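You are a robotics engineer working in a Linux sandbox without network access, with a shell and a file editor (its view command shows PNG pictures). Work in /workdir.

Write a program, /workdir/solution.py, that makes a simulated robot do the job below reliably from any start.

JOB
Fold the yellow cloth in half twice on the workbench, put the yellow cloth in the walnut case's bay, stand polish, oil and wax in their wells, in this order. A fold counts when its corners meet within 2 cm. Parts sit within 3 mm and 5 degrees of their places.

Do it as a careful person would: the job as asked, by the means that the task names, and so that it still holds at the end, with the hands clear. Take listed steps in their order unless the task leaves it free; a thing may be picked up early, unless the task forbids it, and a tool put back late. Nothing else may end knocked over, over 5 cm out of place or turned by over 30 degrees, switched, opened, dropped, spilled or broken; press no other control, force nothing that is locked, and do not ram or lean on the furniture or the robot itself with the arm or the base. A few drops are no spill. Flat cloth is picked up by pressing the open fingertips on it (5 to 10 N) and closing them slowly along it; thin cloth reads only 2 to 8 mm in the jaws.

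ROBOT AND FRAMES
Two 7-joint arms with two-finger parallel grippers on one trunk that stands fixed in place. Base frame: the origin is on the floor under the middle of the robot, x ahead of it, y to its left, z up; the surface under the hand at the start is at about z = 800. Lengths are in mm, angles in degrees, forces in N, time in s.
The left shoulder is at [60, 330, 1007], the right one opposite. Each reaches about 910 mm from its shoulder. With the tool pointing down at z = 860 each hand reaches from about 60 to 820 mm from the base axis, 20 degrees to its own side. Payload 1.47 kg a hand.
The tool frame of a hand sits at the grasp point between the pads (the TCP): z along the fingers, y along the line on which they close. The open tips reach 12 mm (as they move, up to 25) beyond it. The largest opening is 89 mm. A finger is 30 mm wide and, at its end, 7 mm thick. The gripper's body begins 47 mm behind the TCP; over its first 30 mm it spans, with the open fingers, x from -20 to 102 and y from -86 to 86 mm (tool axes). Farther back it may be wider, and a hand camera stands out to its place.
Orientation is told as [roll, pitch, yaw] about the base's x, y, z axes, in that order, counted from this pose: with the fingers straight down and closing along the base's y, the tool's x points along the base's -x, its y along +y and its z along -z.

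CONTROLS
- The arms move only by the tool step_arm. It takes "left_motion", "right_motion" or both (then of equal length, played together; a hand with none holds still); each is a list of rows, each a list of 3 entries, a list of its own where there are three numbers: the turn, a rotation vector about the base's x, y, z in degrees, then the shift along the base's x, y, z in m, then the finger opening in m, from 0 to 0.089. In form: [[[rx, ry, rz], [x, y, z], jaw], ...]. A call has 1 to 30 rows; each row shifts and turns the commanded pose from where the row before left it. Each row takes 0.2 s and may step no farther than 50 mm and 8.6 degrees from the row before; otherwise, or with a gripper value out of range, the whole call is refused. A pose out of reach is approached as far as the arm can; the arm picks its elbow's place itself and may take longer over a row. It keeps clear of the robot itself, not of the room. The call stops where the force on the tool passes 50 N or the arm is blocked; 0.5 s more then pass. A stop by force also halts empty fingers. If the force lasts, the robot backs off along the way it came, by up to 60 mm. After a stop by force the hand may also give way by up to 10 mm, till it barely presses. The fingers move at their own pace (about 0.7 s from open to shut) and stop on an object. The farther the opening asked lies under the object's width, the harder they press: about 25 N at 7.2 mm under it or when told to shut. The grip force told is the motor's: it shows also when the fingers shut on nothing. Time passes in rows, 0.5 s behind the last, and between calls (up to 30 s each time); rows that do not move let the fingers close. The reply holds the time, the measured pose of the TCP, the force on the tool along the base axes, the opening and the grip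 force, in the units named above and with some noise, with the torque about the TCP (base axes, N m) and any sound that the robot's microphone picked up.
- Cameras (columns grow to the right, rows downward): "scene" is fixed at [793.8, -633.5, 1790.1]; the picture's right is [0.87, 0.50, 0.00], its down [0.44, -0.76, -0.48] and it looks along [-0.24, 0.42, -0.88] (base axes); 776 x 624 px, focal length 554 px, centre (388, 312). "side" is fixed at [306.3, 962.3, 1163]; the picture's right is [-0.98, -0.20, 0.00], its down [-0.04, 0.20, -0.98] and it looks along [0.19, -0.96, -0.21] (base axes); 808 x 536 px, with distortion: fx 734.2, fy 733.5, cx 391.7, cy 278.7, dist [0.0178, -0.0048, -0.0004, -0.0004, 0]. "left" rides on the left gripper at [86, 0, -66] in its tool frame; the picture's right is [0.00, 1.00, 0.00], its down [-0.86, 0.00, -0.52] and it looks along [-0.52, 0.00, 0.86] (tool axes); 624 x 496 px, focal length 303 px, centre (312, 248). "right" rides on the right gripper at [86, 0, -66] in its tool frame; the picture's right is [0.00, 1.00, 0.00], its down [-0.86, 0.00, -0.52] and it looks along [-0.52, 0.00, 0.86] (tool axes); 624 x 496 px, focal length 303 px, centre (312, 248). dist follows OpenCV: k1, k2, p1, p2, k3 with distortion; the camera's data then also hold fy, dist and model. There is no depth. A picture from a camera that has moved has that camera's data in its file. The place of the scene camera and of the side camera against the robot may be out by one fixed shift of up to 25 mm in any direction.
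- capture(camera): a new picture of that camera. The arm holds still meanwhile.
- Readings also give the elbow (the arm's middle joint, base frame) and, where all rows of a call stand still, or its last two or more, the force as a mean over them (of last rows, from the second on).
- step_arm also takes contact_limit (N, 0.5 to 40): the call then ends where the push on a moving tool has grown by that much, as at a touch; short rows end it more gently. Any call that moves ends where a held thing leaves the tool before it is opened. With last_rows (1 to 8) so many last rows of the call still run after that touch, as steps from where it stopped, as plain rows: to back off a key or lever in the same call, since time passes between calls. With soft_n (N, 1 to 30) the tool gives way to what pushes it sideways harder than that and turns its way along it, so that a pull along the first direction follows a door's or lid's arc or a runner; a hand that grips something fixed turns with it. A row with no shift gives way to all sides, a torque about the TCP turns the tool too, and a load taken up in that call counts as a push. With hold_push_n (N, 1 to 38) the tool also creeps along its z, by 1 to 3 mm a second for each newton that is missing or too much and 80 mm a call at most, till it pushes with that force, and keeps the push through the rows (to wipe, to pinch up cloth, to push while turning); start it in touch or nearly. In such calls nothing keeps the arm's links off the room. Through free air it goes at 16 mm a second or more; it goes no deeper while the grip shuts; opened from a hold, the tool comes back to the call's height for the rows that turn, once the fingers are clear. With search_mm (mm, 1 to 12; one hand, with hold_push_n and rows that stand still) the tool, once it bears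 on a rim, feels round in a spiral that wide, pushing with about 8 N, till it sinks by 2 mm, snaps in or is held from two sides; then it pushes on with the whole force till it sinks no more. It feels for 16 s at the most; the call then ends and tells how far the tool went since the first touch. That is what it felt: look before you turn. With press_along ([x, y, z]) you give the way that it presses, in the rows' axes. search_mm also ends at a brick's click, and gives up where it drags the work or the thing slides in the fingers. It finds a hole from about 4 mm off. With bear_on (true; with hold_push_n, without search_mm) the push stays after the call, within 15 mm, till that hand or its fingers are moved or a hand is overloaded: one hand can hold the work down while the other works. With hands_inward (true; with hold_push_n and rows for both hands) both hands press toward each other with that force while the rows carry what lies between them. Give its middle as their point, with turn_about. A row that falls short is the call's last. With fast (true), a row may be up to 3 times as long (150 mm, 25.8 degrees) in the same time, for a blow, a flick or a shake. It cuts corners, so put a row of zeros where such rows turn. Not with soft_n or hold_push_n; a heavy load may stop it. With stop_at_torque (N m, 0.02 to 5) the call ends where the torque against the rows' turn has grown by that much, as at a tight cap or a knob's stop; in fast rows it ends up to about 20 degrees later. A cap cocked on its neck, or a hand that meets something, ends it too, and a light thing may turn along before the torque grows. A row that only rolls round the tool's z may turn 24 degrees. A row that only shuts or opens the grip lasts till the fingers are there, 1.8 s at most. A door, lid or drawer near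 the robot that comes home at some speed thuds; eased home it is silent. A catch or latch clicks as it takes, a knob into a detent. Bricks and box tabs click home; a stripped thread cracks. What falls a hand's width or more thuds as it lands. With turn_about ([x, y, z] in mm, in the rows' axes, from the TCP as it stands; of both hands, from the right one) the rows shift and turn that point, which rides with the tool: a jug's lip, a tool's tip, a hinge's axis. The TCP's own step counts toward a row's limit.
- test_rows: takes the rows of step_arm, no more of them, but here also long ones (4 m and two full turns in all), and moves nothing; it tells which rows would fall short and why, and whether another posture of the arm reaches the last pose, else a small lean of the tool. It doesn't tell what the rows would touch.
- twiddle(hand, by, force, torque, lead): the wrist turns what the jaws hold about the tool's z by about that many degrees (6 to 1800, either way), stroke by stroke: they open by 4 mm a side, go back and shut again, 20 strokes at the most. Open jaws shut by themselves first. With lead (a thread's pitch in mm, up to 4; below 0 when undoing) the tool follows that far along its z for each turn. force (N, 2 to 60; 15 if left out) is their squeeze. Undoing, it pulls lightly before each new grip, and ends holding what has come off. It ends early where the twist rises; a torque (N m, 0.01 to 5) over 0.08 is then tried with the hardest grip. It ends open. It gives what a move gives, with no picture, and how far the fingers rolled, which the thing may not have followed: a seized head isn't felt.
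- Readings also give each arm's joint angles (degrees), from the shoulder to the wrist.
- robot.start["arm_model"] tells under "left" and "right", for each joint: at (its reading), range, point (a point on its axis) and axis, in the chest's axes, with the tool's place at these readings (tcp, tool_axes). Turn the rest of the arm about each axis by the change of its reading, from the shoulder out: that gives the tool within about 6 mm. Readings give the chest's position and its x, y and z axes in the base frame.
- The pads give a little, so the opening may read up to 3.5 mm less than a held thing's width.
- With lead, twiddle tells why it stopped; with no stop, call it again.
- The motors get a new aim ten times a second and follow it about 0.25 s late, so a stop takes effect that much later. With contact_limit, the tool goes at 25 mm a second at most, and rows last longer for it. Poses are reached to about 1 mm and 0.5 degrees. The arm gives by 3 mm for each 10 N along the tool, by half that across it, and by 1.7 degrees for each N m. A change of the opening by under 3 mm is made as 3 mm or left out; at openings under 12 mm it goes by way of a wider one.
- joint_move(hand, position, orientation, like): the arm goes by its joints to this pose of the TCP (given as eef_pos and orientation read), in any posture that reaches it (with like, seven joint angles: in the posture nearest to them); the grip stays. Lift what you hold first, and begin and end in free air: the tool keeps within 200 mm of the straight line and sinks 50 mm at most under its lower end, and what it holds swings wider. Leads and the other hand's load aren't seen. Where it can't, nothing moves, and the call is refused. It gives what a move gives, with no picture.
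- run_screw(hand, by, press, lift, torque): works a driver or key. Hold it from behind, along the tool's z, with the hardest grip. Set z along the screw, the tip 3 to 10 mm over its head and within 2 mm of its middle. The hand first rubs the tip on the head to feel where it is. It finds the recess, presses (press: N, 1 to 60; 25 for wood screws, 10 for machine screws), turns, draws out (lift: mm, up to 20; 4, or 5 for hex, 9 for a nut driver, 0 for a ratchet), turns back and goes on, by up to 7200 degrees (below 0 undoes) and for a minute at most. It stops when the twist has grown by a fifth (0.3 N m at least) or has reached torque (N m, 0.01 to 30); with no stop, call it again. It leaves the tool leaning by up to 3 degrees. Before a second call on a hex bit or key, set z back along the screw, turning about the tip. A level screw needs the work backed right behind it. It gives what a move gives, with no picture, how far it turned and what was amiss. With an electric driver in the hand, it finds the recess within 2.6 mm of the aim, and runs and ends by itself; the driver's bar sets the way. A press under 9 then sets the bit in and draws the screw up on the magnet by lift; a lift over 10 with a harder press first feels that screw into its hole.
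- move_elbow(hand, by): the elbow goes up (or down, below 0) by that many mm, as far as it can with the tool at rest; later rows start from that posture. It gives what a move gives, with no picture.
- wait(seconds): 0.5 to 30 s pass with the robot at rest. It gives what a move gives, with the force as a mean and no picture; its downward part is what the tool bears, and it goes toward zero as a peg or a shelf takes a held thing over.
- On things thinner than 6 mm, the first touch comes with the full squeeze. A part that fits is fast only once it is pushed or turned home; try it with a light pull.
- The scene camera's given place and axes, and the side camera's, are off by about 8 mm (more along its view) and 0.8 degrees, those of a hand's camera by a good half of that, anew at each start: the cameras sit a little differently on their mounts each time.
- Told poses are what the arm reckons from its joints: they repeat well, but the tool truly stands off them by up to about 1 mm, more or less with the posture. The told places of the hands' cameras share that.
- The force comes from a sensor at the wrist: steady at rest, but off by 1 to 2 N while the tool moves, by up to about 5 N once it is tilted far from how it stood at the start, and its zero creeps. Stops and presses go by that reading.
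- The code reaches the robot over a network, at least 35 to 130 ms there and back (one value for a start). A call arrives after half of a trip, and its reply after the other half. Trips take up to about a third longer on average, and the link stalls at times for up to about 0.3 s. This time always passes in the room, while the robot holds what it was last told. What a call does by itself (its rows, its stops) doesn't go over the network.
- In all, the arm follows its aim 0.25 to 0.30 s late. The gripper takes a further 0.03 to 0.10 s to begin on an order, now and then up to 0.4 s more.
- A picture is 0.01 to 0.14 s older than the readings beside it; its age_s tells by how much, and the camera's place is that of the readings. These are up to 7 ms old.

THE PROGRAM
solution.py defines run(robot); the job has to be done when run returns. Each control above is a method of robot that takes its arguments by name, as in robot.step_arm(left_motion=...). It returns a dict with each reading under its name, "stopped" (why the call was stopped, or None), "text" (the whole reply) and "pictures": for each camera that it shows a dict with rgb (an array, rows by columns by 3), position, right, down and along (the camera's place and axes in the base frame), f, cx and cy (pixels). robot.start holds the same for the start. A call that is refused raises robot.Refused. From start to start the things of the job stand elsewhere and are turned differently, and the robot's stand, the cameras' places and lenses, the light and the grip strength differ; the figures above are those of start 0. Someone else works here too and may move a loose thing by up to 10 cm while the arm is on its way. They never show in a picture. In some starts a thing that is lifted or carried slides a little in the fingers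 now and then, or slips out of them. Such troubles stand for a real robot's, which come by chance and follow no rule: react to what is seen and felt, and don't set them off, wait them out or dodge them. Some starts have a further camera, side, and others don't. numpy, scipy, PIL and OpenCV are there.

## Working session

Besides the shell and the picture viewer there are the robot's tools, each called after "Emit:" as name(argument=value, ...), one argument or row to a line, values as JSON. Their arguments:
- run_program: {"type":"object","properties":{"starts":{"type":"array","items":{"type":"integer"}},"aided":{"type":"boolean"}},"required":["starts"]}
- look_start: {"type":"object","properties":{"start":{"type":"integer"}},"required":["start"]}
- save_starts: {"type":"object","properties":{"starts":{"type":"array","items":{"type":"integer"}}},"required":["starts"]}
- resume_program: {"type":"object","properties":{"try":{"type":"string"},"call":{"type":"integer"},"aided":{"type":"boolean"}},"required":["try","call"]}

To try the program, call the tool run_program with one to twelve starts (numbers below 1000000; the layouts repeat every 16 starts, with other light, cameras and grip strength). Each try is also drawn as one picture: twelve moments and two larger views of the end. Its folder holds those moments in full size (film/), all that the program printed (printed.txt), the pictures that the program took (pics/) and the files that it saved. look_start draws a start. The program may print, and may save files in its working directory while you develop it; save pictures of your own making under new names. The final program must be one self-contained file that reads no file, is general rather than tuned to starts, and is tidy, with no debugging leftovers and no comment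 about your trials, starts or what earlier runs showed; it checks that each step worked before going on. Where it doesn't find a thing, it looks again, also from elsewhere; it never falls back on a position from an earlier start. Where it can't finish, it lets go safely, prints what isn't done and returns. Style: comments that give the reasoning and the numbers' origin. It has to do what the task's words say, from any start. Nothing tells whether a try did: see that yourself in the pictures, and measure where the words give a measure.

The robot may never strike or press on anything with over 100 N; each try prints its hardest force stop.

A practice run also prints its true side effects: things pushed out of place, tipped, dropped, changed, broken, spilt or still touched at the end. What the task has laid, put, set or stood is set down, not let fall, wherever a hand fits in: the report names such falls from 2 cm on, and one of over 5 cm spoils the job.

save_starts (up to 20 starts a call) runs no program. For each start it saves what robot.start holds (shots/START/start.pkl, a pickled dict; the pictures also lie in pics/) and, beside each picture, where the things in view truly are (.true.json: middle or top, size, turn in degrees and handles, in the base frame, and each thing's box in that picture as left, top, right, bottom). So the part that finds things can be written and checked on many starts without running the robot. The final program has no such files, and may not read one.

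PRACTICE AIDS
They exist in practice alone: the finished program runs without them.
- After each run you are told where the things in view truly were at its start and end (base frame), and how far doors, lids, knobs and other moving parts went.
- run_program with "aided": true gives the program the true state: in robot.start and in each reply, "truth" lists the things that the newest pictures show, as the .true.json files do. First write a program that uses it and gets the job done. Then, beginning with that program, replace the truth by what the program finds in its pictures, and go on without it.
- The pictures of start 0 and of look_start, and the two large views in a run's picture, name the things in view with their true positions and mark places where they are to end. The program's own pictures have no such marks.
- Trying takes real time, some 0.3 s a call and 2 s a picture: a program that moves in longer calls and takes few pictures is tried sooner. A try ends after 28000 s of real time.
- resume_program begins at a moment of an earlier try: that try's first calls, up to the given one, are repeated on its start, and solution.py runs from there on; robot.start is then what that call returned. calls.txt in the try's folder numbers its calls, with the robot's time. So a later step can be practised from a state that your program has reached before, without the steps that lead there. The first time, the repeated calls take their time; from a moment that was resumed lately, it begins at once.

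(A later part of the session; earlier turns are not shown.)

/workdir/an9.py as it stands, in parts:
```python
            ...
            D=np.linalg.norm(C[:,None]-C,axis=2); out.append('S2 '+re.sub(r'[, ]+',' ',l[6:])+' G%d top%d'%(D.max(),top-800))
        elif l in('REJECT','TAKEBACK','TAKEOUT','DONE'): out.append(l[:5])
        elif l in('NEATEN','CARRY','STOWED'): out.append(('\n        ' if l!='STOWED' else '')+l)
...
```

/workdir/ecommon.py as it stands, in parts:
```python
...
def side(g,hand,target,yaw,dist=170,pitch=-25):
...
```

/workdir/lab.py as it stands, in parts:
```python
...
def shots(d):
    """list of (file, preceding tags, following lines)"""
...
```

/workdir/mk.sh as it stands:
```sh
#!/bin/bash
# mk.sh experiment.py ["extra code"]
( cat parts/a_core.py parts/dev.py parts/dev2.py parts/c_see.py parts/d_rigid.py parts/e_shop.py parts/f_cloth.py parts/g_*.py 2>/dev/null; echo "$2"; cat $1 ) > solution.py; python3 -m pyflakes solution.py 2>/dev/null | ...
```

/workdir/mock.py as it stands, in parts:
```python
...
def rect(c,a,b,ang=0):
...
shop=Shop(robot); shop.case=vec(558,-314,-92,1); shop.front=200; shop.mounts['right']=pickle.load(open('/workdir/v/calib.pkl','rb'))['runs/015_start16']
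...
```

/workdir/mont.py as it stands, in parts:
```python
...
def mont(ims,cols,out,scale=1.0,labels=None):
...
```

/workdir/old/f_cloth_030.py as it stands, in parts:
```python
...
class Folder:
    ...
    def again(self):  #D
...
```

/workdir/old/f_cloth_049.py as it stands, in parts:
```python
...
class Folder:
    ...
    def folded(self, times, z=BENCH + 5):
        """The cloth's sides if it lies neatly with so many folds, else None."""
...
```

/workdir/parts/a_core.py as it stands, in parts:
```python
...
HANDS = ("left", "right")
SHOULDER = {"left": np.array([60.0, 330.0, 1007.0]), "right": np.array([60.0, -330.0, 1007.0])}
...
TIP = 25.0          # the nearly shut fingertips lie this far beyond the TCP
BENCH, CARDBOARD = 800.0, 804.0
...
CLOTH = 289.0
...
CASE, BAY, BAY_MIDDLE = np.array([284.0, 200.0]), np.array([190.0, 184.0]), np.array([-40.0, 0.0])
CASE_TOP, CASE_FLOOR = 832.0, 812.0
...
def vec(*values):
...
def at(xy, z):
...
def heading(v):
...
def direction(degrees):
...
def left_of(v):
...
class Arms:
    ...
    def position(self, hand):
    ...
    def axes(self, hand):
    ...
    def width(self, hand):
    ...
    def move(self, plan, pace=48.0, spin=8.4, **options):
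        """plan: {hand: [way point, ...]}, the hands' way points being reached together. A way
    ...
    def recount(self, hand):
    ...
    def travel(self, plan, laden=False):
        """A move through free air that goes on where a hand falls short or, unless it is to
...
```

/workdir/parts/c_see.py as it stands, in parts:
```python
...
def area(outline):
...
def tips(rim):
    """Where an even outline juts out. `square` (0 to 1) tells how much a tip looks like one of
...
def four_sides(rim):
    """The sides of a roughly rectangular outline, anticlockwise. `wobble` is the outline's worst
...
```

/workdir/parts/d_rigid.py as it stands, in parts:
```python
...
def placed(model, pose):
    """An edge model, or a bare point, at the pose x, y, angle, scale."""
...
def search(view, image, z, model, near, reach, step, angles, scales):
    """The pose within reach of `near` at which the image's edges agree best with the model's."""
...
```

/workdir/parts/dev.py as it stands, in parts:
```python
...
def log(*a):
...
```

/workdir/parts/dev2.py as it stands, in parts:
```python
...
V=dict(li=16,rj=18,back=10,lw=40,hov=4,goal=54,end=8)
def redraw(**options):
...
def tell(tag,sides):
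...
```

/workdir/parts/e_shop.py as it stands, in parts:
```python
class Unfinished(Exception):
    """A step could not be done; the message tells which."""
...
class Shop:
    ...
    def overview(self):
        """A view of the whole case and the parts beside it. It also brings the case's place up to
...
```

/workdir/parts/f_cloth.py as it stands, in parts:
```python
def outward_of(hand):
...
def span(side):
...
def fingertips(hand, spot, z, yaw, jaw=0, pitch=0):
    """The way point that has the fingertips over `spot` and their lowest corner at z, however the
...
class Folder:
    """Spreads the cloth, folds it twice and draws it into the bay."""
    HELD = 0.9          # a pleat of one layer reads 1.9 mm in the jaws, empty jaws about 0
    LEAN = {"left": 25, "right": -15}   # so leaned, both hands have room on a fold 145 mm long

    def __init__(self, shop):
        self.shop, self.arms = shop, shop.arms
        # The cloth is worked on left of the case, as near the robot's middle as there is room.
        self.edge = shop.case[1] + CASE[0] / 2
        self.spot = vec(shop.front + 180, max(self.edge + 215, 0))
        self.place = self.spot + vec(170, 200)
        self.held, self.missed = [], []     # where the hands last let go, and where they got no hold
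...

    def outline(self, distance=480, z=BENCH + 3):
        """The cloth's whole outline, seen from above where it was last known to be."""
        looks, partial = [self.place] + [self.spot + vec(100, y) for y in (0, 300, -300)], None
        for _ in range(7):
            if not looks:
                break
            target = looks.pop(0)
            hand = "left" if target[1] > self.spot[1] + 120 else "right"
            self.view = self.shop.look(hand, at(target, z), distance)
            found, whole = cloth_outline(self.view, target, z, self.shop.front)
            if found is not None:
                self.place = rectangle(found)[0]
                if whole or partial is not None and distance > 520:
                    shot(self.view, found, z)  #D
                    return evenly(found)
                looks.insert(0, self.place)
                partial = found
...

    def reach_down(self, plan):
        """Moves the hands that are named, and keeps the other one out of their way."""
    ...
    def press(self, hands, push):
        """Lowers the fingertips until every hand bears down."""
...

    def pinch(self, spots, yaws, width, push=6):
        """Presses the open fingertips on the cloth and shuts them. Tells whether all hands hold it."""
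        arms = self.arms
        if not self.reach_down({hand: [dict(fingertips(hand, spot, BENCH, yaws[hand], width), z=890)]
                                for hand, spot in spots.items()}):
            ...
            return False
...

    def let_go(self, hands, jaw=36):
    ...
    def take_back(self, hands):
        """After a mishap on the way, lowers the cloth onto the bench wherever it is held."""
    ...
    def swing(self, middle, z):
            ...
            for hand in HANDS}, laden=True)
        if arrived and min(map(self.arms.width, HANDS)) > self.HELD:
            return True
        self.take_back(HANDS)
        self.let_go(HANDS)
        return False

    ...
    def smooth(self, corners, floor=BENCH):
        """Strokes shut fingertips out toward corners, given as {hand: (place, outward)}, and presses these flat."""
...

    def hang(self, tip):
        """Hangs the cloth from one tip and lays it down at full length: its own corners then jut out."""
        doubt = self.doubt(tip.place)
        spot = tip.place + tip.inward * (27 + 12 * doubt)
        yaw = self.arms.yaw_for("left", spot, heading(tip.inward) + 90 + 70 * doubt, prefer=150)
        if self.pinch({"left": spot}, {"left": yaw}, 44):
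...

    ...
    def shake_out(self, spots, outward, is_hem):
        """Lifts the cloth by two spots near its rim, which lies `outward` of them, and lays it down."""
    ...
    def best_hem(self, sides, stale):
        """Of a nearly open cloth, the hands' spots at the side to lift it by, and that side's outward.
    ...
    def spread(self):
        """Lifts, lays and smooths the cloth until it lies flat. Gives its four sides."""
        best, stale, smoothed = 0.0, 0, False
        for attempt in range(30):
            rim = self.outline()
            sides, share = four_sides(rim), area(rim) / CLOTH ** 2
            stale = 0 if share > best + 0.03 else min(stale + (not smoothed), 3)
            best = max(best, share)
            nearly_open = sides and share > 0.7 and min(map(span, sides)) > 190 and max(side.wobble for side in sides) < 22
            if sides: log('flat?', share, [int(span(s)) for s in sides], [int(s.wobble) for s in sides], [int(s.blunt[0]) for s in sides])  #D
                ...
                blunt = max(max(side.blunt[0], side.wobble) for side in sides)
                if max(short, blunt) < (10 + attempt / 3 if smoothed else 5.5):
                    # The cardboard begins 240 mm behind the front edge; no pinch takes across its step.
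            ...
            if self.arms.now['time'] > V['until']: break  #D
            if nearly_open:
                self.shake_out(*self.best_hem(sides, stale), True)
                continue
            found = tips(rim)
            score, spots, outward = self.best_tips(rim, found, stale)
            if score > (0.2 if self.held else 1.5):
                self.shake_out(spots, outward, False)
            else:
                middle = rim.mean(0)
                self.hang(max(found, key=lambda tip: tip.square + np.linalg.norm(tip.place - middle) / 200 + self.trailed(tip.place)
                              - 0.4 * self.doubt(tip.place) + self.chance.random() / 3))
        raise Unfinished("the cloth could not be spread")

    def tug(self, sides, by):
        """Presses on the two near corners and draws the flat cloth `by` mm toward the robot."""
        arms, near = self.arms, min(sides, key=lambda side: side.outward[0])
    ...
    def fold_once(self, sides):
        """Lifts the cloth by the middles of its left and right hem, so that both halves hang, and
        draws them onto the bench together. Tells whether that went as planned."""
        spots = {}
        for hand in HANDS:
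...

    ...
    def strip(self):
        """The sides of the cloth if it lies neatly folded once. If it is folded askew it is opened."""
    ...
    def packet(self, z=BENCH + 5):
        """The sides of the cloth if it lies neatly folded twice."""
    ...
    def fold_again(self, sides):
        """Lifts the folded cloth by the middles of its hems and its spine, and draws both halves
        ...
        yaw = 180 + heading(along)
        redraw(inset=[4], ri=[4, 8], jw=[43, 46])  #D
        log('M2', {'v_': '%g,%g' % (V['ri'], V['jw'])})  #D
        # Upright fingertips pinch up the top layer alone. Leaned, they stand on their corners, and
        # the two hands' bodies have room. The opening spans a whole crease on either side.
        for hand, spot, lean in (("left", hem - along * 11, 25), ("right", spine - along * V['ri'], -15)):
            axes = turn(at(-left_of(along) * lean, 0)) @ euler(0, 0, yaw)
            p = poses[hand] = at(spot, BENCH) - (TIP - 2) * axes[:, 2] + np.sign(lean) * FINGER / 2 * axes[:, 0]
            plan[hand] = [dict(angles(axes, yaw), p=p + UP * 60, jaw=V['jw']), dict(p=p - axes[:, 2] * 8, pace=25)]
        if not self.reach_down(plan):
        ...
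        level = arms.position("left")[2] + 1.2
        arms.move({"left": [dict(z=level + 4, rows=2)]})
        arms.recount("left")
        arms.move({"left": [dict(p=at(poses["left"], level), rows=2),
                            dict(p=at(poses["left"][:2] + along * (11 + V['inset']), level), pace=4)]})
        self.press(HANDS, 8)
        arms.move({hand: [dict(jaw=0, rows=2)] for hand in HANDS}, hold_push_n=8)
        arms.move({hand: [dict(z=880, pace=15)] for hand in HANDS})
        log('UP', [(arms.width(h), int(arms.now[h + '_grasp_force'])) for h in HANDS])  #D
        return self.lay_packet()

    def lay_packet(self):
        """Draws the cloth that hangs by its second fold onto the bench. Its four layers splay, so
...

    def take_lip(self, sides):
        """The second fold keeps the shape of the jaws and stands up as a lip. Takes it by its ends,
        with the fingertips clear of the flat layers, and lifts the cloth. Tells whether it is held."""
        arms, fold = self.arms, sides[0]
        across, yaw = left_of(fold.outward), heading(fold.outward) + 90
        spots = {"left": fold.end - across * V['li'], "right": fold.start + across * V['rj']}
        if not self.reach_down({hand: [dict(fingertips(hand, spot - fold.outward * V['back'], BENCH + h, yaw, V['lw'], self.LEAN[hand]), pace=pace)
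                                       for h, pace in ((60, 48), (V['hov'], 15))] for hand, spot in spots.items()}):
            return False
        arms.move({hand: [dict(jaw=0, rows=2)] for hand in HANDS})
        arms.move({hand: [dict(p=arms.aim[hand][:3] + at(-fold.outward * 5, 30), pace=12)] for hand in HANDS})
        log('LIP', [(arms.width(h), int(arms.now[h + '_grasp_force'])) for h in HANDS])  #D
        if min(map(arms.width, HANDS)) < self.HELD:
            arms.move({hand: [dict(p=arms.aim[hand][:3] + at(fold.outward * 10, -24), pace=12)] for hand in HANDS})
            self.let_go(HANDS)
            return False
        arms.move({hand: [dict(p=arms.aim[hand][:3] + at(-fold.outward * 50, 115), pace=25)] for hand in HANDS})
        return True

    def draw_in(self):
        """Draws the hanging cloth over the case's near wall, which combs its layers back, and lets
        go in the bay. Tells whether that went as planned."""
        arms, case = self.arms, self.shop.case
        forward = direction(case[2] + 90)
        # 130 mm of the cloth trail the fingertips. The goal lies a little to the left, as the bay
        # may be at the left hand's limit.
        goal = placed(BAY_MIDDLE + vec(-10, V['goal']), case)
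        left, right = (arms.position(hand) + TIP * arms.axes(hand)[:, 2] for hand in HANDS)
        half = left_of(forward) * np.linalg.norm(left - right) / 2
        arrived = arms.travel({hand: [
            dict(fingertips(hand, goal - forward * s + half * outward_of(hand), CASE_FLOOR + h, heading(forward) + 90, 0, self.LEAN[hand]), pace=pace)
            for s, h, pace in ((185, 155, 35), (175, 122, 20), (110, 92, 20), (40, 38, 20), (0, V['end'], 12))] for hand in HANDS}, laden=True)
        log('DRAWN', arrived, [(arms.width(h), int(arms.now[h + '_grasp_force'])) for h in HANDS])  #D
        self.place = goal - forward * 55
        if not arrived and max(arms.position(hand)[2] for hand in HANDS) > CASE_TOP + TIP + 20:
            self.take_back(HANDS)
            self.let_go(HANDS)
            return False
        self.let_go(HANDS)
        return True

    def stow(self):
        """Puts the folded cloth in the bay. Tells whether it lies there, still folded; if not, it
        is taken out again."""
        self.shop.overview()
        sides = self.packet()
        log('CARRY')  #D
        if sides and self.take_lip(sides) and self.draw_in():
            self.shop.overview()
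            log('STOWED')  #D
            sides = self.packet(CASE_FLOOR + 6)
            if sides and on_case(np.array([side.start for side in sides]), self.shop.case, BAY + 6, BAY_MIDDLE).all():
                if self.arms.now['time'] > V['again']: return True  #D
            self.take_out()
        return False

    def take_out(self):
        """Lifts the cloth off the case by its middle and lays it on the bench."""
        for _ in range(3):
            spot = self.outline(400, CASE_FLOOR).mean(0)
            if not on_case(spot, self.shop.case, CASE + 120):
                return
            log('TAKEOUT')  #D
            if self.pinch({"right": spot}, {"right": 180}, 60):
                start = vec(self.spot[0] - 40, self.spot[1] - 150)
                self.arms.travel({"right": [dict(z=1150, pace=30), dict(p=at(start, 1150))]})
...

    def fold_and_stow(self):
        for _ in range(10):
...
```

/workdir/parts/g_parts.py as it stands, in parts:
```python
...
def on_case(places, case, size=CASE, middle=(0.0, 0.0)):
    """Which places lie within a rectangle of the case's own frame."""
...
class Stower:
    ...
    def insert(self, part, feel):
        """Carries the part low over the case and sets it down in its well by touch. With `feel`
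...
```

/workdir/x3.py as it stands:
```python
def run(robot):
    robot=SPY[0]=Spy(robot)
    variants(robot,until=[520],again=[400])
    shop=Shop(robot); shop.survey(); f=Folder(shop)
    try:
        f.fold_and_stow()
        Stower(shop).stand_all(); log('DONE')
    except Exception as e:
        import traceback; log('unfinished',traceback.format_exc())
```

View /workdir/v/a.png

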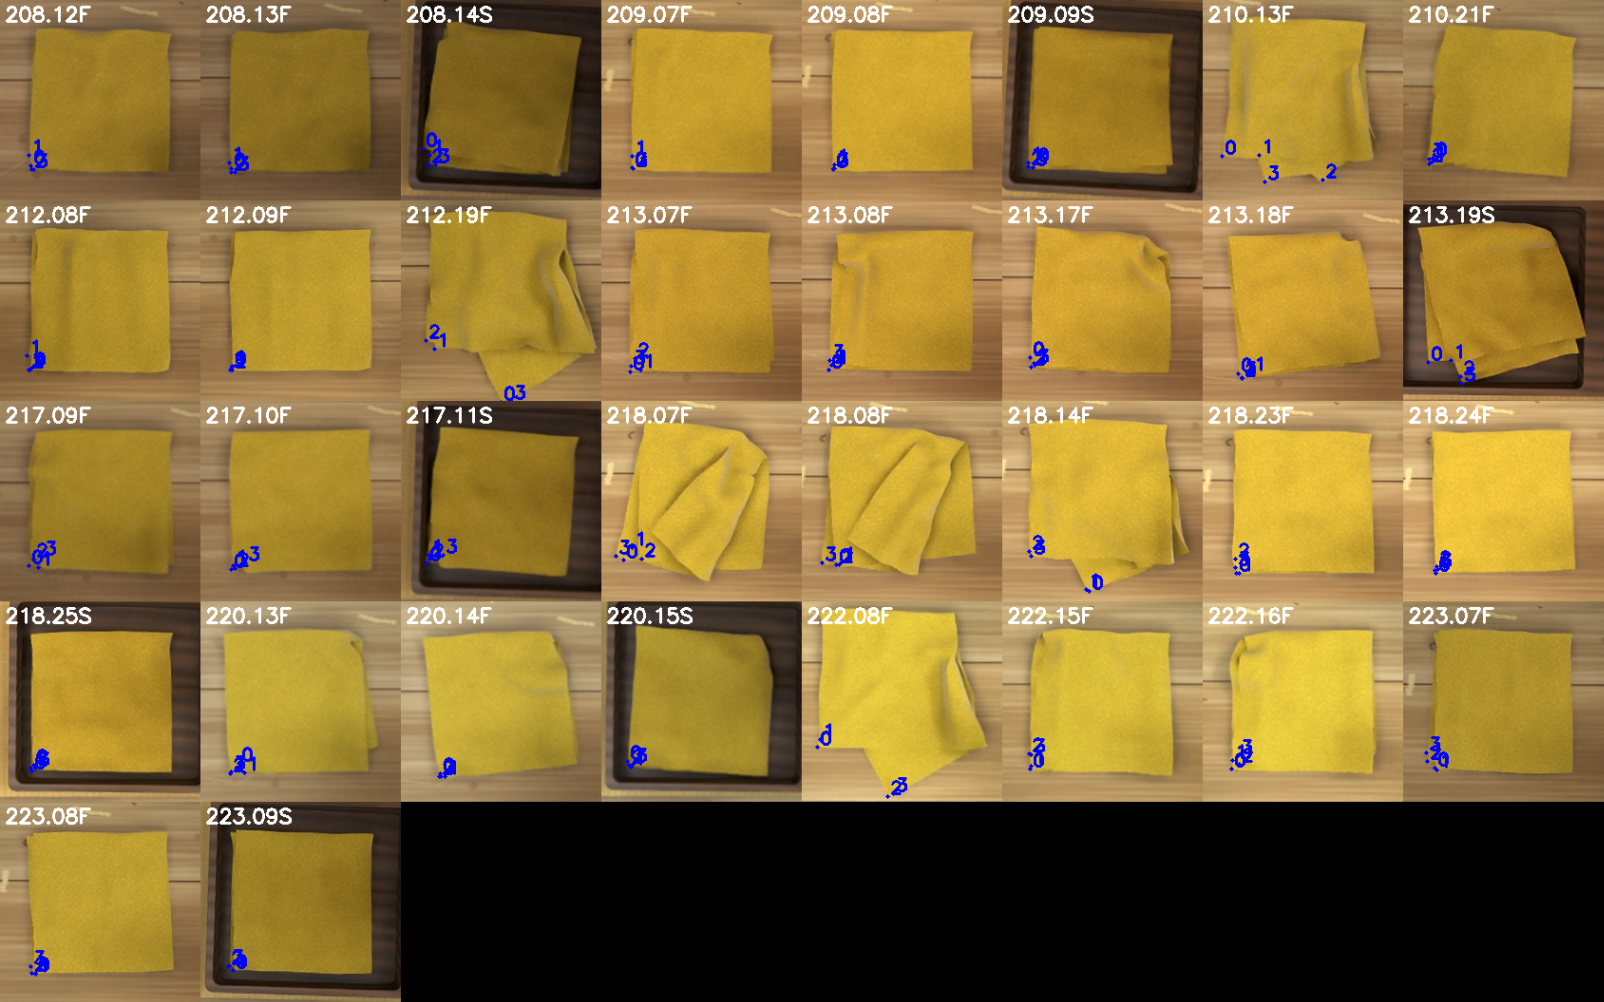

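```bash
cd /workdir && python3 - <<'E'
import sys; sys.path.insert(0,'.')
import lab,cv2,mont,glob
ims=[];lb=[]
for n in ('211','208'):
  d=f'runs/062_start{n}'
  for f,tag,nxt,cap in lab.shots(d)[:24 if n=='211' else 12]:
    ims.append(cv2.imread(f)); lb.append(n+'.'+f[-6:-4]+tag[:1])
mont.mont(ims,9,'v/a.png',0.41,lb)
E
grep -B1 -A1 "^DRAWN" runs/062_start217/log.txt | cut -c1-200; grep -E "^(ROUND|SMOOTHING|TUG|flat)" runs/062_start211/log.txt | cut -c1-70 | tr '\n' ';' | cut -c1-1500
```

```text
#127 t=305.6(42s) l[708.6, -240.0, 848.0] [-40, 43, 65] F[-0.4, -0.1, 0.7] w1.9 g26| r[714.1, -372.8, 848.5] [0, -15, 88] F[-0.4, 0.1, 1.2] w1.9 g26| 
DRAWN True [(1.9, 26), (1.9, 25)]
#128 t=307.1(10s) l[708.3, -239.5, 922.8] [-37, 42, 67] F[-0.4, 0.3, 0.5] w36.0 g0| r[713.7, -372.2, 923.2] [0, -15, 88] F[0.2, 0.9, -0.7] w36.0 g0| 
flat? 0.22 [116, 186, 87, 246] [8, 15, 34, 21] [13, 13, 7, 29];flat? 0.47 [269, 173, 144, 312] [21, 47, 51, 21] [69, 1, 11, 12];ROUND False 94;flat? 0.92 [296, 292, 241, 293] [9, 1, 53, 3] [23, 3, 5, 0];ROUND False 96;flat? 0.79 [220, 292, 234, 289] [10, 0, 2, 2] [9, 0, 0, 2];ROUND True 89;flat? 0.77 [223, 293, 223, 288] [9, 1, 3, 2] [11, 2, 7, 3];ROUND True 91;flat? 0.74 [216, 290, 211, 288] [4, 1, 3, 4] [15, 1, 6, 4];ROUND True 91;flat? 0.76 [164, 306, 284, 296] [60, 12, 1, 3] [24, 5, 24, 0];ROUND False 100;flat? 0.71 [174, 295, 264, 293] [51, 17, 4, 7] [29, 4, 26, 7];ROUND False 54;flat? 0.7 [155, 282, 275, 278] [47, 11, 3, 34] [11, 12, 21, 3];ROUND False 88;flat? 0.39 [172, 151, 185, 403] [20, 36, 17, 14] [23, 2, 14, 50];ROUND False -7;flat? 0.39 [175, 108, 247, 436] [15, 32, 16, 10] [23, 5, 9, 76];ROUND False -8;flat? 0.44 [210, 377, 245, 61] [9, 7, 3, 31] [4, 6, 17, 4];ROUND False 139;flat? 0.43 [270, 222, 175, 304] [61, 2, 1, 59] [7, 23,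 8, 33];ROUND False 87;flat? 0.42 [271, 201, 164, 296] [61, 2, 26, 5] [10, 17, 6, 23];ROUND False 95;flat? 0.43 [273, 225, 144, 286] [55, 3, 3, 4] [5, 19, 5, 23];ROUND False 94;flat? 0.42 [260, 407, 82, 278] [57, 0, 48, 4] [12, 2, 78, 2];ROUND False 85;flat? 0.44 [227, 333, 210, 75] [10, 4, 2, 41] [3, 5, 1, 6];ROUND False 93;flat? 0.44 [242, 352, 216, 50] [5, 5, 2, 35] [12, 9, 1, 5];
```

View /workdir/v/a.png

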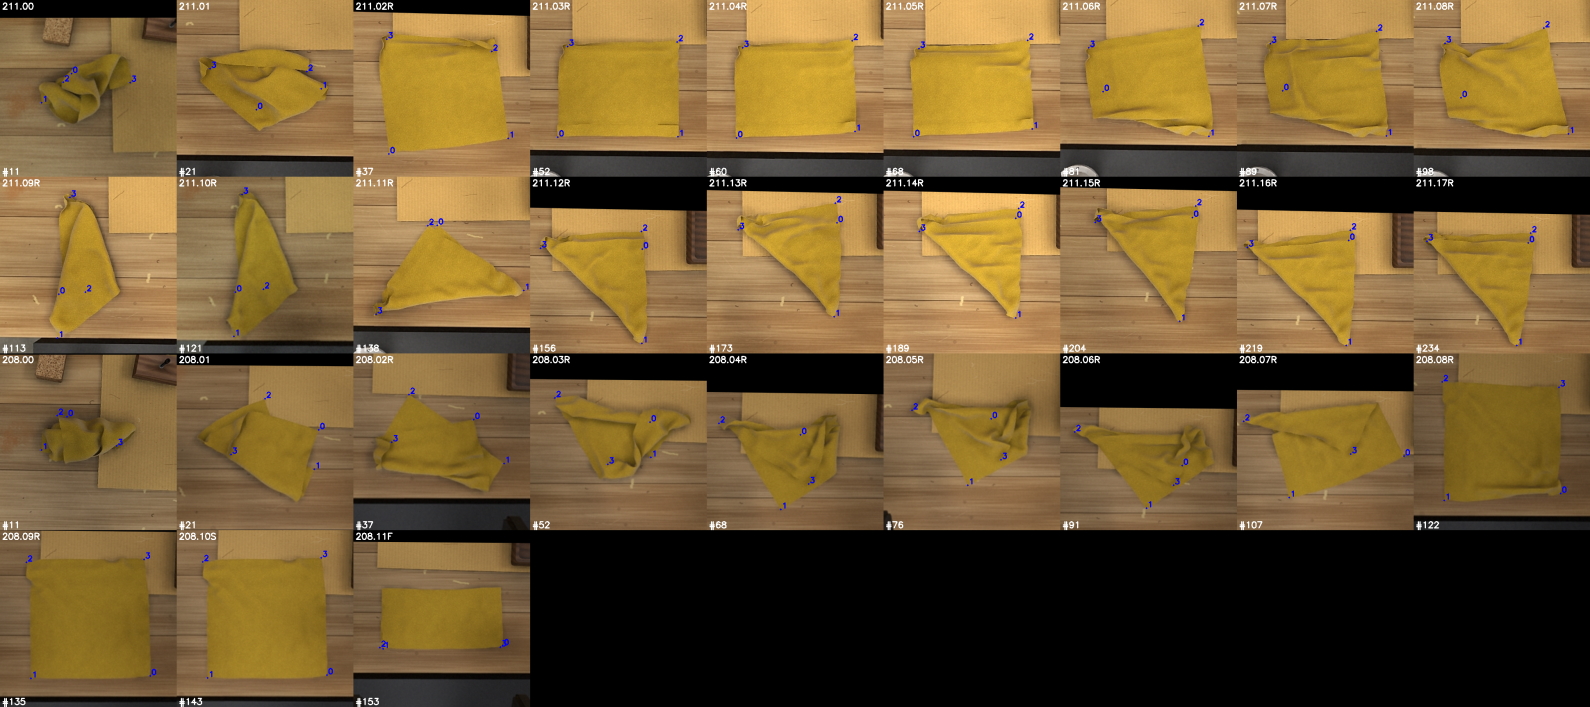

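```bash
cd /workdir && awk '/^#5[3-9] |^#6[1-7] |^#8[2-8] /' runs/062_start211/log.txt | sed 's/F\[[^,]*, [^,]*,/F[/g' | cut -c1-170 | awk 'NR%7==2||NR%7==4||NR%7==5'; python3 - <<'E'
import glob,re,numpy as np,collections
seqs=[]
for d in sorted(glob.glob('runs/05[0-9]_*')+glob.glob('runs/062_*')+glob.glob('runs/04[5-9]_*')):
    try: L=open(d+'/log.txt').read().split('\n')
    except: continue
    cur=[];last=None;acted=False;infold=False
    for l in L:
        m=re.search(r'cap \w+ \[\[.*\]\] ([\d.]+) ',l)
        if m: last=float(m.group(1))
        if l.startswith('  dist') and last is not None: cur.append(last)
        if l=='M1': seqs.append((d,cur,True)); cur=[]
        if l.startswith(('seen1','seen2')): cur=[]
    if len(cur)>3: seqs.append((d,cur,False))
print(len(seqs),'done',sum(s[2] for s in seqs),'len pct',np.percentile([len(s[1]) for s in seqs if s[2]],[25,50,75,90,100]))
for k in (3,4,5):
    rem=[]
    for d,c,ok in seqs:
        for i in range(k-1,len(c)):
            w=c[i-k+1:i+1]
            if max(w)-min(w)<0.055 and max(w)<0.7: rem.append('%d%s'%(len(c)-1-i,'' if ok else '+')); break
    print(k,len(rem),' '.join(rem))
for d,c,ok in seqs:
    if len(c)>=15: print(d[5:],ok,' '.join('%d'%(100*x) for x in c))
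E
sed -n '/^Tip\|^def tips/,/^def /p' parts/c_see.py | head -40
```

```text
#54 t=127.1(1s) l[272.0, 248.7, 836.4] [0, 0, -90] F[ -0.1] w36.4 g0| r[267.9, 10.6, 837.1] [0, 0, 90] F[ 0.2] w35.6 g0| 
#56 t=129.9(8s) l[271.7, 248.9, 826.0] [-1, 0, -91] F[ 3.1] w0.0 g23| r[269.9, 13.3, 829.3] [0, 0, 90] F[ 9.8] w3.6 g28| 
#57 t=130.7(6s) l[271.1, 249.3, 844.2] [0, 0, -91] F[ 0.1] w0.0 g22| r[267.9, 10.0, 843.7] [0, 0, 90] F[ -0.1] w1.6 g28| 
#62 t=140.3(3s) l[434.5, 242.7, 835.1] [0, 0, -88] F[ -0.1] w36.0 g0| r[440.6, 10.5, 835.8] [0, 0, 92] F[ 0.3] w36.4 g0| 
#64 t=152.7(54s) l[435.6, 242.1, 826.0] [0, 0, -88] F[ 6.0] w7.6 g3| r[440.5, 10.4, 825.5] [0, 0, 92] F[ 5.7] w0.0 g8| 
#65 t=153.7(5s) l[433.6, 242.6, 843.1] [0, 0, -88] F[ 0.0] w0.0 g22| r[439.8, 9.9, 841.7] [0, 0, 92] F[ -0.4] w0.0 g8| stopped in row 1 (left hand): the held thing left t
#83 t=195.7(4s) l[417.0, 233.1, 836.7] [0, 0, -80] F[ 0.2] w37.2 g0| r[450.8, 46.4, 836.7] [0, 0, 100] F[ 0.2] w36.4 g0| 
#85 t=203.7(35s) l[417.3, 232.6, 825.4] [0, 0, -80] F[ 4.0] w2.0 g5| r[451.2, 47.6, 825.5] [0, 0, 100] F[ 6.0] w0.0 g22| 
#86 t=205.2(8s) l[416.5, 232.9, 842.8] [0, 0, -80] F[ 0.0] w2.0 g5| r[451.5, 46.7, 840.8] [0, 0, 100] F[ 0.0] w0.0 g23| 
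102 done 82 len pct [ 6.  7.  9. 11. 18.]
3 25 3 4 7+ 10 6+ 6 8 5 11 5 6+ 2+ 5 0+ 1+ 5 3 7 7 6+ 5 5 1+ 6+ 4
4 13 3 6+ 9 7 5+ 1+ 0+ 6 6 2+ 4 4 5+
5 5 5+ 6 0+ 3 4+
049_start177 True 22 50 49 43 40 42 43 94 95 92 96 96 86 97 99 99
059_start204 True 20 28 38 46 89 97 96 96 97 97 97 97 97 97 91 91 92 100
062_start211 False 23 47 89 76 75 72 74 70 69 41 40 45 44 43 44 43 44 44
Tip = namedtuple("Tip", "index place inward angle square")


def tips(rim):
```

```bash
cd /workdir && cp parts/f_cloth.py old/f_cloth_062.py && python3 - <<'E'
s=open('parts/f_cloth.py').read()
def rep(a,b):
    global s
    assert s.count(a)==1,(s.count(a),a)
    s=s.replace(a,b)
rep('''    def pinch(self, spots, yaws, width, push=6):
        """Presses the open fingertips on the cloth and shuts them. Tells whether all hands hold it."""
        arms = self.arms
''','''    def pinch(self, spots, yaws, width):
        """Presses the open fingertips on the cloth and shuts them. Tells whether all hands hold it."""
        arms, push = self.arms, 9 if self.missed else 6
''')
rep('''    def hang(self, tip):
        """Hangs the cloth from one tip and lays it down at full length: its own corners then jut out."""
        doubt = self.doubt(tip.place)
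        spot = tip.place + tip.inward * (27 + 12 * doubt)
''','''    def hang(self, tip, inset=27):
        """Hangs the cloth from one tip and lays it down at full length: its own corners then jut out."""
        doubt = self.doubt(tip.place)
        spot = tip.place + tip.inward * (inset + 12 * doubt)
''')
rep('''        best, stale, smoothed = 0.0, 0, False
        for attempt in range(30):
            rim = self.outline()
            sides, share = four_sides(rim), area(rim) / CLOTH ** 2
            stale = 0 if share > best + 0.03 else min(stale + (not smoothed), 3)
            best = max(best, share)
''','''        shares, stale, smoothed = [0.0], 0, False
        for attempt in range(40):
            rim = self.outline()
            sides, share = four_sides(rim), area(rim) / CLOTH ** 2
            stale = 0 if share > max(shares) + 0.03 else min(stale + (not smoothed), 3)
            shares.append(share)
''')
rep("(10 + attempt / 3 if smoothed else 5.5)","(10 + min(attempt / 3, 5) if smoothed else 5.5)")
rep('''            if nearly_open:
                self.shake_out(*self.best_hem(sides, stale), True)
                continue
            found = tips(rim)
''','''            found = tips(rim)
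            # Layers that are creased into one another come up together at every pinch near the rim.
            # Farther in a pinch takes the top one alone, and the others drop off.
            if share < 0.9 and np.ptp(shares[-6:]) < 0.06:
                log('TOSS')  #D
                self.hang(max(found, key=lambda tip: tip.square + self.chance.random() / 2), 90)
                shares = [0.0]
                continue
            if nearly_open:
                self.shake_out(*self.best_hem(sides, stale), True)
                continue
''')
rep('''        raise Unfinished("the cloth could not be spread")
''','''        raise Unfinished("the cloth could not be spread")
''')
a=s.index("        redraw(inset"); b=s.index("        # Upright fingertips pinch")
s=s[:a]+"        log('M2', {'v_': '-'})  #D\n"+s[b:]
rep("along * V['ri'], -15)):","along * 6, -15)):")
rep("jaw=V['jw']","jaw=45")
rep('''        arms.move({"left": [dict(z=level + 4, rows=2)]})
        arms.recount("left")
        arms.move({"left": [dict(p=at(poses["left"], level), rows=2),
                            dict(p=at(poses["left"][:2] + along * (11 + V['inset']), level), pace=4)]})
        self.press(HANDS, 8)
        arms.move({hand: [dict(jaw=0, rows=2)] for hand in HANDS}, hold_push_n=8)
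''','''        for again, inset in enumerate((5, 8)):
            if again:
                log('SHUT', [(arms.width(h), int(arms.now[h + '_grasp_force'])) for h in HANDS])  #D
                arms.move({"left": [dict(jaw=45, rows=4)]}, hold_push_n=5)
            arms.move({"left": [dict(z=level + 4, rows=2)]})
            arms.recount("left")
            arms.move({"left": [dict(p=at(poses["left"], level), rows=2),
                                dict(p=at(poses["left"][:2] + along * (11 + inset), level), pace=4)]})
            self.press(HANDS, 8)
            arms.move({hand: [dict(jaw=0, rows=2)] for hand in HANDS}, hold_push_n=8)
            if arms.width("left") > self.DOUBLE:
                break
''')
rep('''    LEAN = {''','''    DOUBLE = 2.5        # and a pleat of two layers 2.7 mm or more
    LEAN = {''')
a=s.index('    def take_lip('); b=s.index('    def take_out')
s=s[:a]+'''    def take_lip(self):
        """The second fold keeps the shape of the jaws and stands up as a lip. If the cloth lies
        neatly folded, takes the lip by its ends and lifts it. Tells whether it is held."""
        arms = self.arms
        for _ in range(2):
            sides = self.packet()
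            if not sides:
                break
            fold, hands = sides[0], HANDS
            across = left_of(fold.outward)
            spots = {"left": fold.end - across * 16, "right": fold.start + across * 18}

            def over(hand, height, jaw):
                return fingertips(hand, spots[hand] - fold.outward * 10, BENCH + height,
                                  heading(fold.outward) + 90, jaw, self.LEAN[hand])

            self.reach_down({hand: [over(hand, 60, 40)] for hand in HANDS})
            # The fingertips stay clear of the flat layers, which they would slide over one another.
            # Only a hand that gets too little of the lip tries lower.
            for height, jaw in ((4, 40), (1.5, 30), (0, 30)):
                arms.move({hand: [dict(jaw=jaw), dict(over(hand, height, jaw), pace=15)] for hand in hands})
                arms.move({hand: [dict(jaw=0, rows=2)] for hand in hands})
                log('LIP', [(arms.width(h), int(arms.now[h + '_grasp_force'])) for h in HANDS])  #D
                hands = [hand for hand in hands if arms.width(hand) < 1.8]
                if not hands:
                    break
            if min(map(arms.width, HANDS)) > self.HELD:
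                arms.move({hand: [dict(p=arms.aim[hand][:3] + at(-fold.outward * back, up), pace=pace)
                                  for back, up, pace in ((5, 30, 12), (55, 145, 25))] for hand in HANDS})
                if min(map(arms.width, HANDS)) > self.HELD:
                    return True
                self.take_back(HANDS)
            self.let_go(HANDS)
        return False

    def draw_in(self):
        """Draws the hanging cloth over the case's near wall, which combs its layers back, and lets
        go in the bay. Tells whether that went as planned."""
        arms, case = self.arms, self.shop.case
        forward = direction(case[2] + 90)
        # The cloth's middle trails the fingertips by 66 mm, and they need 25 mm of room to open.
        # Where the bay is at the left hand's limit, the cloth goes toward its near left corner.
        far = np.clip((np.linalg.norm(placed(BAY_MIDDLE, case) - SHOULDER["left"][:2]) - 800) / 80, 0, 1)
        goal = placed(BAY_MIDDLE + vec(-2, 59) - far * vec(8, 5), case)
        left, right = (arms.position(hand) + TIP * arms.axes(hand)[:, 2] for hand in HANDS)
        half = left_of(forward) * np.linalg.norm(left - right) / 2
        # Distance before the goal, height over the bay's floor, and pace. The hem comes down just
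        # in front of the wall, which stands 160 mm before the goal.
        way = ((190, 155, 35), (180, 122, 20), (113, 92, 20), (40, 38, 20), (0, 8, 12))
        arrived = arms.travel({hand: [dict(fingertips(hand, goal - forward * s + half * outward_of(hand), CASE_FLOOR + h,
                                                      heading(forward) + 90, 0, self.LEAN[hand]), pace=pace)
                                      for s, h, pace in way] for hand in HANDS}, laden=True)
        log('DRAWN', arrived, [(arms.width(h), int(arms.now[h + '_grasp_force'])) for h in HANDS])  #D
        self.place = goal - forward * 66
        if not arrived and max(arms.position(hand)[2] for hand in HANDS) > CASE_TOP + TIP + 20:
            self.take_back(HANDS)
        self.let_go(HANDS, 30)
        return arrived

    def stowed(self):
        """Tells whether the cloth lies in the bay, still folded."""
        self.shop.overview()
        log('STOWED')  #D
        sides = self.packet(CASE_FLOOR + 6)
        return bool(sides) and on_case(np.array([side.start for side in sides]), self.shop.case, BAY + 6, BAY_MIDDLE).all()

'''+s[b:]
a=s.index('    def fold_and_stow')
s=s[:a]+'''    def fold_twice(self):
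        """Tells whether both folds went as planned."""
        sides = self.fold_once(self.spread()) and self.strip()
        # The pinch leaves the inner layers looser than the outer. Lifted once more by the lip and
        # drawn over the edge again, they settle, and corners hidden underneath are combed out.
        return sides and self.fold_again(sides) and self.lay_packet() and self.take_lip() and self.lay_packet()

    def fold_and_stow(self):
        for _ in range(14):
            if not self.fold_twice():
                continue
            self.shop.overview()
            log('CARRY')  #D
            if self.take_lip():
                self.draw_in()
                if self.stowed():
                    if self.arms.now['time'] > V['again']:  #D
                        return
                    log('GOOD')  #D
                self.take_out()
        raise Unfinished("the cloth does not lie folded in the bay")
'''
rep('''        return self.lay_packet()

    def lay_packet''','''        return True

    def lay_packet''')
rep('''        onto the bench together. Tells whether that went as planned."""
        arms, plan, poses''','''        onto the bench together. Tells whether that went as planned."""
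        arms, plan, poses''')
open('parts/f_cloth.py','w').write(s)
E
grep -n "def packet" -A16 parts/f_cloth.py; python3 an9.py 062 | grep -oE "S2 \[[^G]*G[0-9]+" | awk '{g=$NF; sub("G","",g); print g, $0}' | sort -n | cut -d' ' -f2- | column -c 200
```

```text
372:    def packet(self, z=BENCH + 5):
373-        """The sides of the cloth if it lies neatly folded twice."""
374-        sides = self.sides(320, z)
375-        tell('seen2', sides)  #D
376-        if not sides:
377-            return None
378-        misses = [span(side) - CLOTH / 2 for side in sides]
379-        if max(np.abs(misses)) > 13 or misses[1] + misses[2] > 13 or max(side.wobble for side in sides) > 10 or max(sides[2].blunt) > 11:
380-            log('REJECT')  #D
381-            if z < 810 and max(np.abs(misses)) < 22: return sides  #D
382-            return None
383-        return sides
384-
385-    def fold_again(self, sides):
386-        """Lifts the folded cloth by the middles of its hems and its spine, and draws both halves
387-        onto the bench together. Tells whether that went as planned."""
388-        arms, plan, poses = self.arms, {}, {}bash: column: command not found
```

```bash
cd /workdir && python3 an9.py 062 | grep -oE "(M2|NEATEN|STOWED)[^S]*S2 \[[^G]*G[0-9]+" | sed -E 's/^(.)[^S]*(STOWED )?S2/\1/; s/^S.*S2/B/' | awk '{g=$NF; sub("G","",g); if (g<45) print g, $0}' | sort -n | cut -d' ' -f2- | paste - -
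```

```text
M [141 145 148 150] [1 3 0 0] [4 8 1 3] -3 G10	N [145 140 149 148] [1 3 0 0] [2 3 2 2] 2 G10
M [140 148 147 139] [6 0 1 2] [11 3 4 5] -6 G11	N [139 149 150 141] [1 1 1 1] [8 1 5 5] 3 G11
N [144 142 148 150] [2 0 1 1] [2 3 4 5] 2 G12	S [140 147 145 145] [1 0 1 5] [10 0 4 1] -5 G12
M [145 149 146 145] [1 0 0 0] [1 6 2 3] -2 G13	M [140 149 153 146] [1 2 0 0] [0 5 3 6] -2 G14
M [140 149 147 147] [0 1 0 0] [1 2 3 2] -1 G15	M [141 148 146 147] [1 1 0 0] [0 4 2 5] -1 G15
N [145 142 152 149] [1 1 0 2] [2 10 3 5] 1 G15	M [140 149 151 146] [2 2 1 0] [0 10 4 3] -2 G16
M [140 150 160 147] [6 0 0 10] [8 3 4 14] 0 G16	M [142 145 147 147] [3 0 0 1] [3 3 5 3] 0 G16
N [141 149 147 134] [4 1 0 4] [9 4 3 4] 0 G16	N [144 144 149 147] [0 1 1 0] [0 4 4 3] 1 G16
M [144 143 150 150] [1 2 0 0] [2 7 2 7] 0 G17	S [147 145 148 146] [0 3 1 1] [1 5 4 3] -4 G19
N [146 162 159 117] [3 1 12 29] [5 7 12 1] -8 G20	M [140 147 152 146] [1 1 0 0] [0 5 7 4] -3 G21
S [145 148 155 148] [4 3 1 0] [1 6 12 7] -4 G22	M [134 160 152 137] [13 1 10 4] [13 7 8 5] -12 G27
S [141 174 170 131] [17 23 25 14] [9 3 32 11] 0 G41	M [132 170 154 156] [1 2 20 18] [0 5 24 11] -2 G109
M [137 201 174 165] [38 38 40 11] [8 5 62 12] 2 G110	N [137 132 235 221] [41 41 19 32] [3 4 2 69] -2 G160
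```

```bash
cd /workdir && python3 - <<'E'
s=open('parts/f_cloth.py').read()
def rep(a,b):
    global s
    assert s.count(a)==1,(s.count(a),a)
    s=s.replace(a,b)
a=s.index('    def packet('); b=s.index('    def fold_again')
s=s[:a]+'''    def packet(self, z=BENCH + 5):
        """The sides of the twice folded cloth, and about how far its layers stand apart. Its own
        corners lie at the near left, so a layer that juts out there lengthens both of those sides."""
        sides = self.sides(320, z)
        tell('seen2', sides)  #D
        if not sides:
            return None, np.inf
        misses = [span(side) - CLOTH / 2 for side in sides]
        fault = max(*np.abs(misses), 0.8 * (misses[1] + misses[2]), *sides[2].blunt, *(1.4 * side.wobble for side in sides))
        log('fault', fault)  #D
        return sides, fault

'''+s[b:]
rep('''        """Lifts the folded cloth by the middles of its hems and its spine, and draws both halves
        onto the bench together. Tells whether that went as planned."""''','''        """Lifts the folded cloth by the middles of its hems and its spine, and draws both halves
        onto the bench together. Tells whether that went as planned."""''')
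rep('''for h in HANDS])  #D
        return True

    def lay_packet''','''for h in HANDS])  #D
        return self.lay_packet()

    def lay_packet''')
a=s.index('    def take_lip('); b=s.index('    def draw_in')
s=s[:a]+'''    def take_lip(self, sides):
        """The second fold keeps the shape of the jaws and stands up as a lip. Takes this by its
        ends and lifts the cloth. Tells whether both hands hold it."""
        arms, fold, hands = self.arms, sides[0], HANDS
        across = left_of(fold.outward)
        spots = {"left": fold.end - across * 16, "right": fold.start + across * 18}

        def over(hand, height, jaw):
            return fingertips(hand, spots[hand] - fold.outward * 10, BENCH + height,
                              heading(fold.outward) + 90, jaw, self.LEAN[hand])

        if not self.reach_down({hand: [over(hand, 60, 40)] for hand in HANDS}):
            return False
        # The fingertips stay clear of the flat layers, which they would slide over one another.
        # Only a hand that gets too little of the lip tries lower.
        for height, jaw in ((4, 40), (1.5, 30), (0, 30)):
            arms.move({hand: [dict(jaw=jaw), dict(over(hand, height, jaw), pace=15)] for hand in hands})
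            arms.move({hand: [dict(jaw=0, rows=2)] for hand in hands})
            log('LIP', [(arms.width(h), int(arms.now[h + '_grasp_force'])) for h in HANDS])  #D
            hands = [hand for hand in hands if arms.width(hand) < 1.8]
            if not hands:
                break
        if self.holding():
            arms.move({hand: [dict(p=arms.aim[hand][:3] + at(-fold.outward * back, up), pace=pace)
                              for back, up, pace in ((5, 30, 12), (55, 145, 25))] for hand in HANDS})
            if self.holding():
                return True
            self.take_back(HANDS)
        self.let_go(HANDS)
        return False

    def neaten(self):
        """The pinch leaves the inner layers looser than the outer. Lifted by the lip and drawn over
        the edge again they settle, and corners hidden underneath are combed out. Tells whether
        the cloth then lies neatly folded."""
        combed = False
        for _ in range(4):
            sides, fault = self.packet()
            if combed and fault < self.NEAT:
                return True
            if fault > self.MENDABLE:
                break
            log('NEATEN')  #D
            combed = self.take_lip(sides) and self.lay_packet()
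        return False

'''+s[b:]
rep('''    def outline(self''','''    def holding(self):
        return min(map(self.arms.width, HANDS)) > self.HELD

    def outline(self''')
rep("if arrived and min(map(self.arms.width, HANDS)) > self.HELD:","if arrived and self.holding():")
rep('''    LEAN = {''','''    NEAT, MENDABLE = 9.5, 17.0      # half of the 20 mm allowed is left for layers that are hidden
    LEAN = {''')
a=s.index('    def stowed('); b=s.index('    def take_out')
s=s[:a]+'''    def stow(self):
        """Puts the folded cloth in the bay. Tells whether it lies there, still folded; if not, it
        is taken out again."""
        for _ in range(2):
            self.shop.overview()
            sides, fault = self.packet()
            log('CARRY')  #D
            if fault > self.MENDABLE:
                break
            if self.take_lip(sides):
                self.draw_in()
                self.shop.overview()
                log('STOWED')  #D
                sides, fault = self.packet(CASE_FLOOR + 6)
                if fault < self.NEAT and on_case(np.array([side.start for side in sides]),
                                                 self.shop.case, BAY + 6, BAY_MIDDLE).all():
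                    log('GOOD')  #D
                    if self.arms.now['time'] < V['again']: self.take_out(); break  #D
                    return True
                self.take_out()
                break
        return False

'''+s[b:]
rep('''        go in the bay. Tells whether that went as planned."""
        arms, case''','''        go in the bay."""
        arms, case''')
rep('''        self.let_go(HANDS, 30)
        return arrived
''','''        self.let_go(HANDS, 30)
''')
a=s.index('    def fold_twice')
s=s[:a]+'''    def fold_and_stow(self):
        for _ in range(14):
            sides = self.fold_once(self.spread()) and self.strip()
            if sides and self.fold_again(sides) and self.neaten() and self.stow():
                return
        raise Unfinished("the cloth does not lie folded in the bay")
'''
open('parts/f_cloth.py','w').write(s)
E
cat > m2.py <<'E'
f=Folder(shop)
def S(c,a,b):
    s=four_sides(rect(c,a,b)); k=max(range(4),key=lambda k:s[k].outward[0]); return s[k:]+s[:k]
for held in (4.0,2.0,1.0,0.0):
  for case,front in (((659,-363,-92,1),304),((560,-315,-92,1),200),((616,-75,-88,1),252)):
    m.held=held
    shop.case=vec(*case); shop.front=front
    f.sides=lambda d,z=0:S((front+130,0),144,144) if z<810 else S(placed(BAY_MIDDLE,shop.case),144,144); shop.overview=lambda:0; f.take_out=lambda:0; V['again']=0
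    print(held,f.fold_again(S((front+130,20),144,289)),f.neaten(),f.stow(),np.round(m.st['left_orientation']))
m.held=4
f.pinch({'left':vec(700,400)},{'left':200},40); f.smooth({'left':(vec(600,300),vec(1,0))})
f.shake_out({'left':vec(500,200),'right':vec(500,-60)},vec(1,0),True); f.shake_out({'left':vec(500,200),'right':vec(500,-60)},vec(-1,0),False); print(f.fold_once(S((400,100),289,289)))
f.outline=lambda *a:rect((450,100),150,250,20); V['until']=1e9
try: f.spread()
except Unfinished as e: print(e)
E
sed -i 's/until=\[520\],again=\[400\]/until=[800],again=[520]/' x3.py; ./mk.sh x3.py; python3 mock.py m2.py; grep -c TOSS /tmp/mock/log.txt
sed -i "s/elif l in('REJECT','TAKEBACK','TAKEOUT','DONE')/elif l.startswith('fault'): out.append('f%d'%float(l[6:]))\n        elif l in('REJECT','TAKEBACK','TAKEOUT','DONE','GOOD','TOSS')/" an9.py
```

```text
4.0 True True True [-38.  43.  66.]
4.0 True True True [-5. 29. 86.]
4.0 True True True [-0. 25. 92.]
2.0 True True True [-38.  43.  66.]
2.0 True True True [-5. 29. 86.]
2.0 True True True [ 0. 25. 92.]
1.0 True True True [-38.  43.  66.]
1.0 True True True [-5. 29. 86.]
1.0 True True True [ 0. 25. 92.]
0.0 False False False [-0. 25. 90.]
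0.0 False False False [-0. 25. 90.]
0.0 False False False [-0. 25. 90.]
True
the cloth could not be spread
6
```

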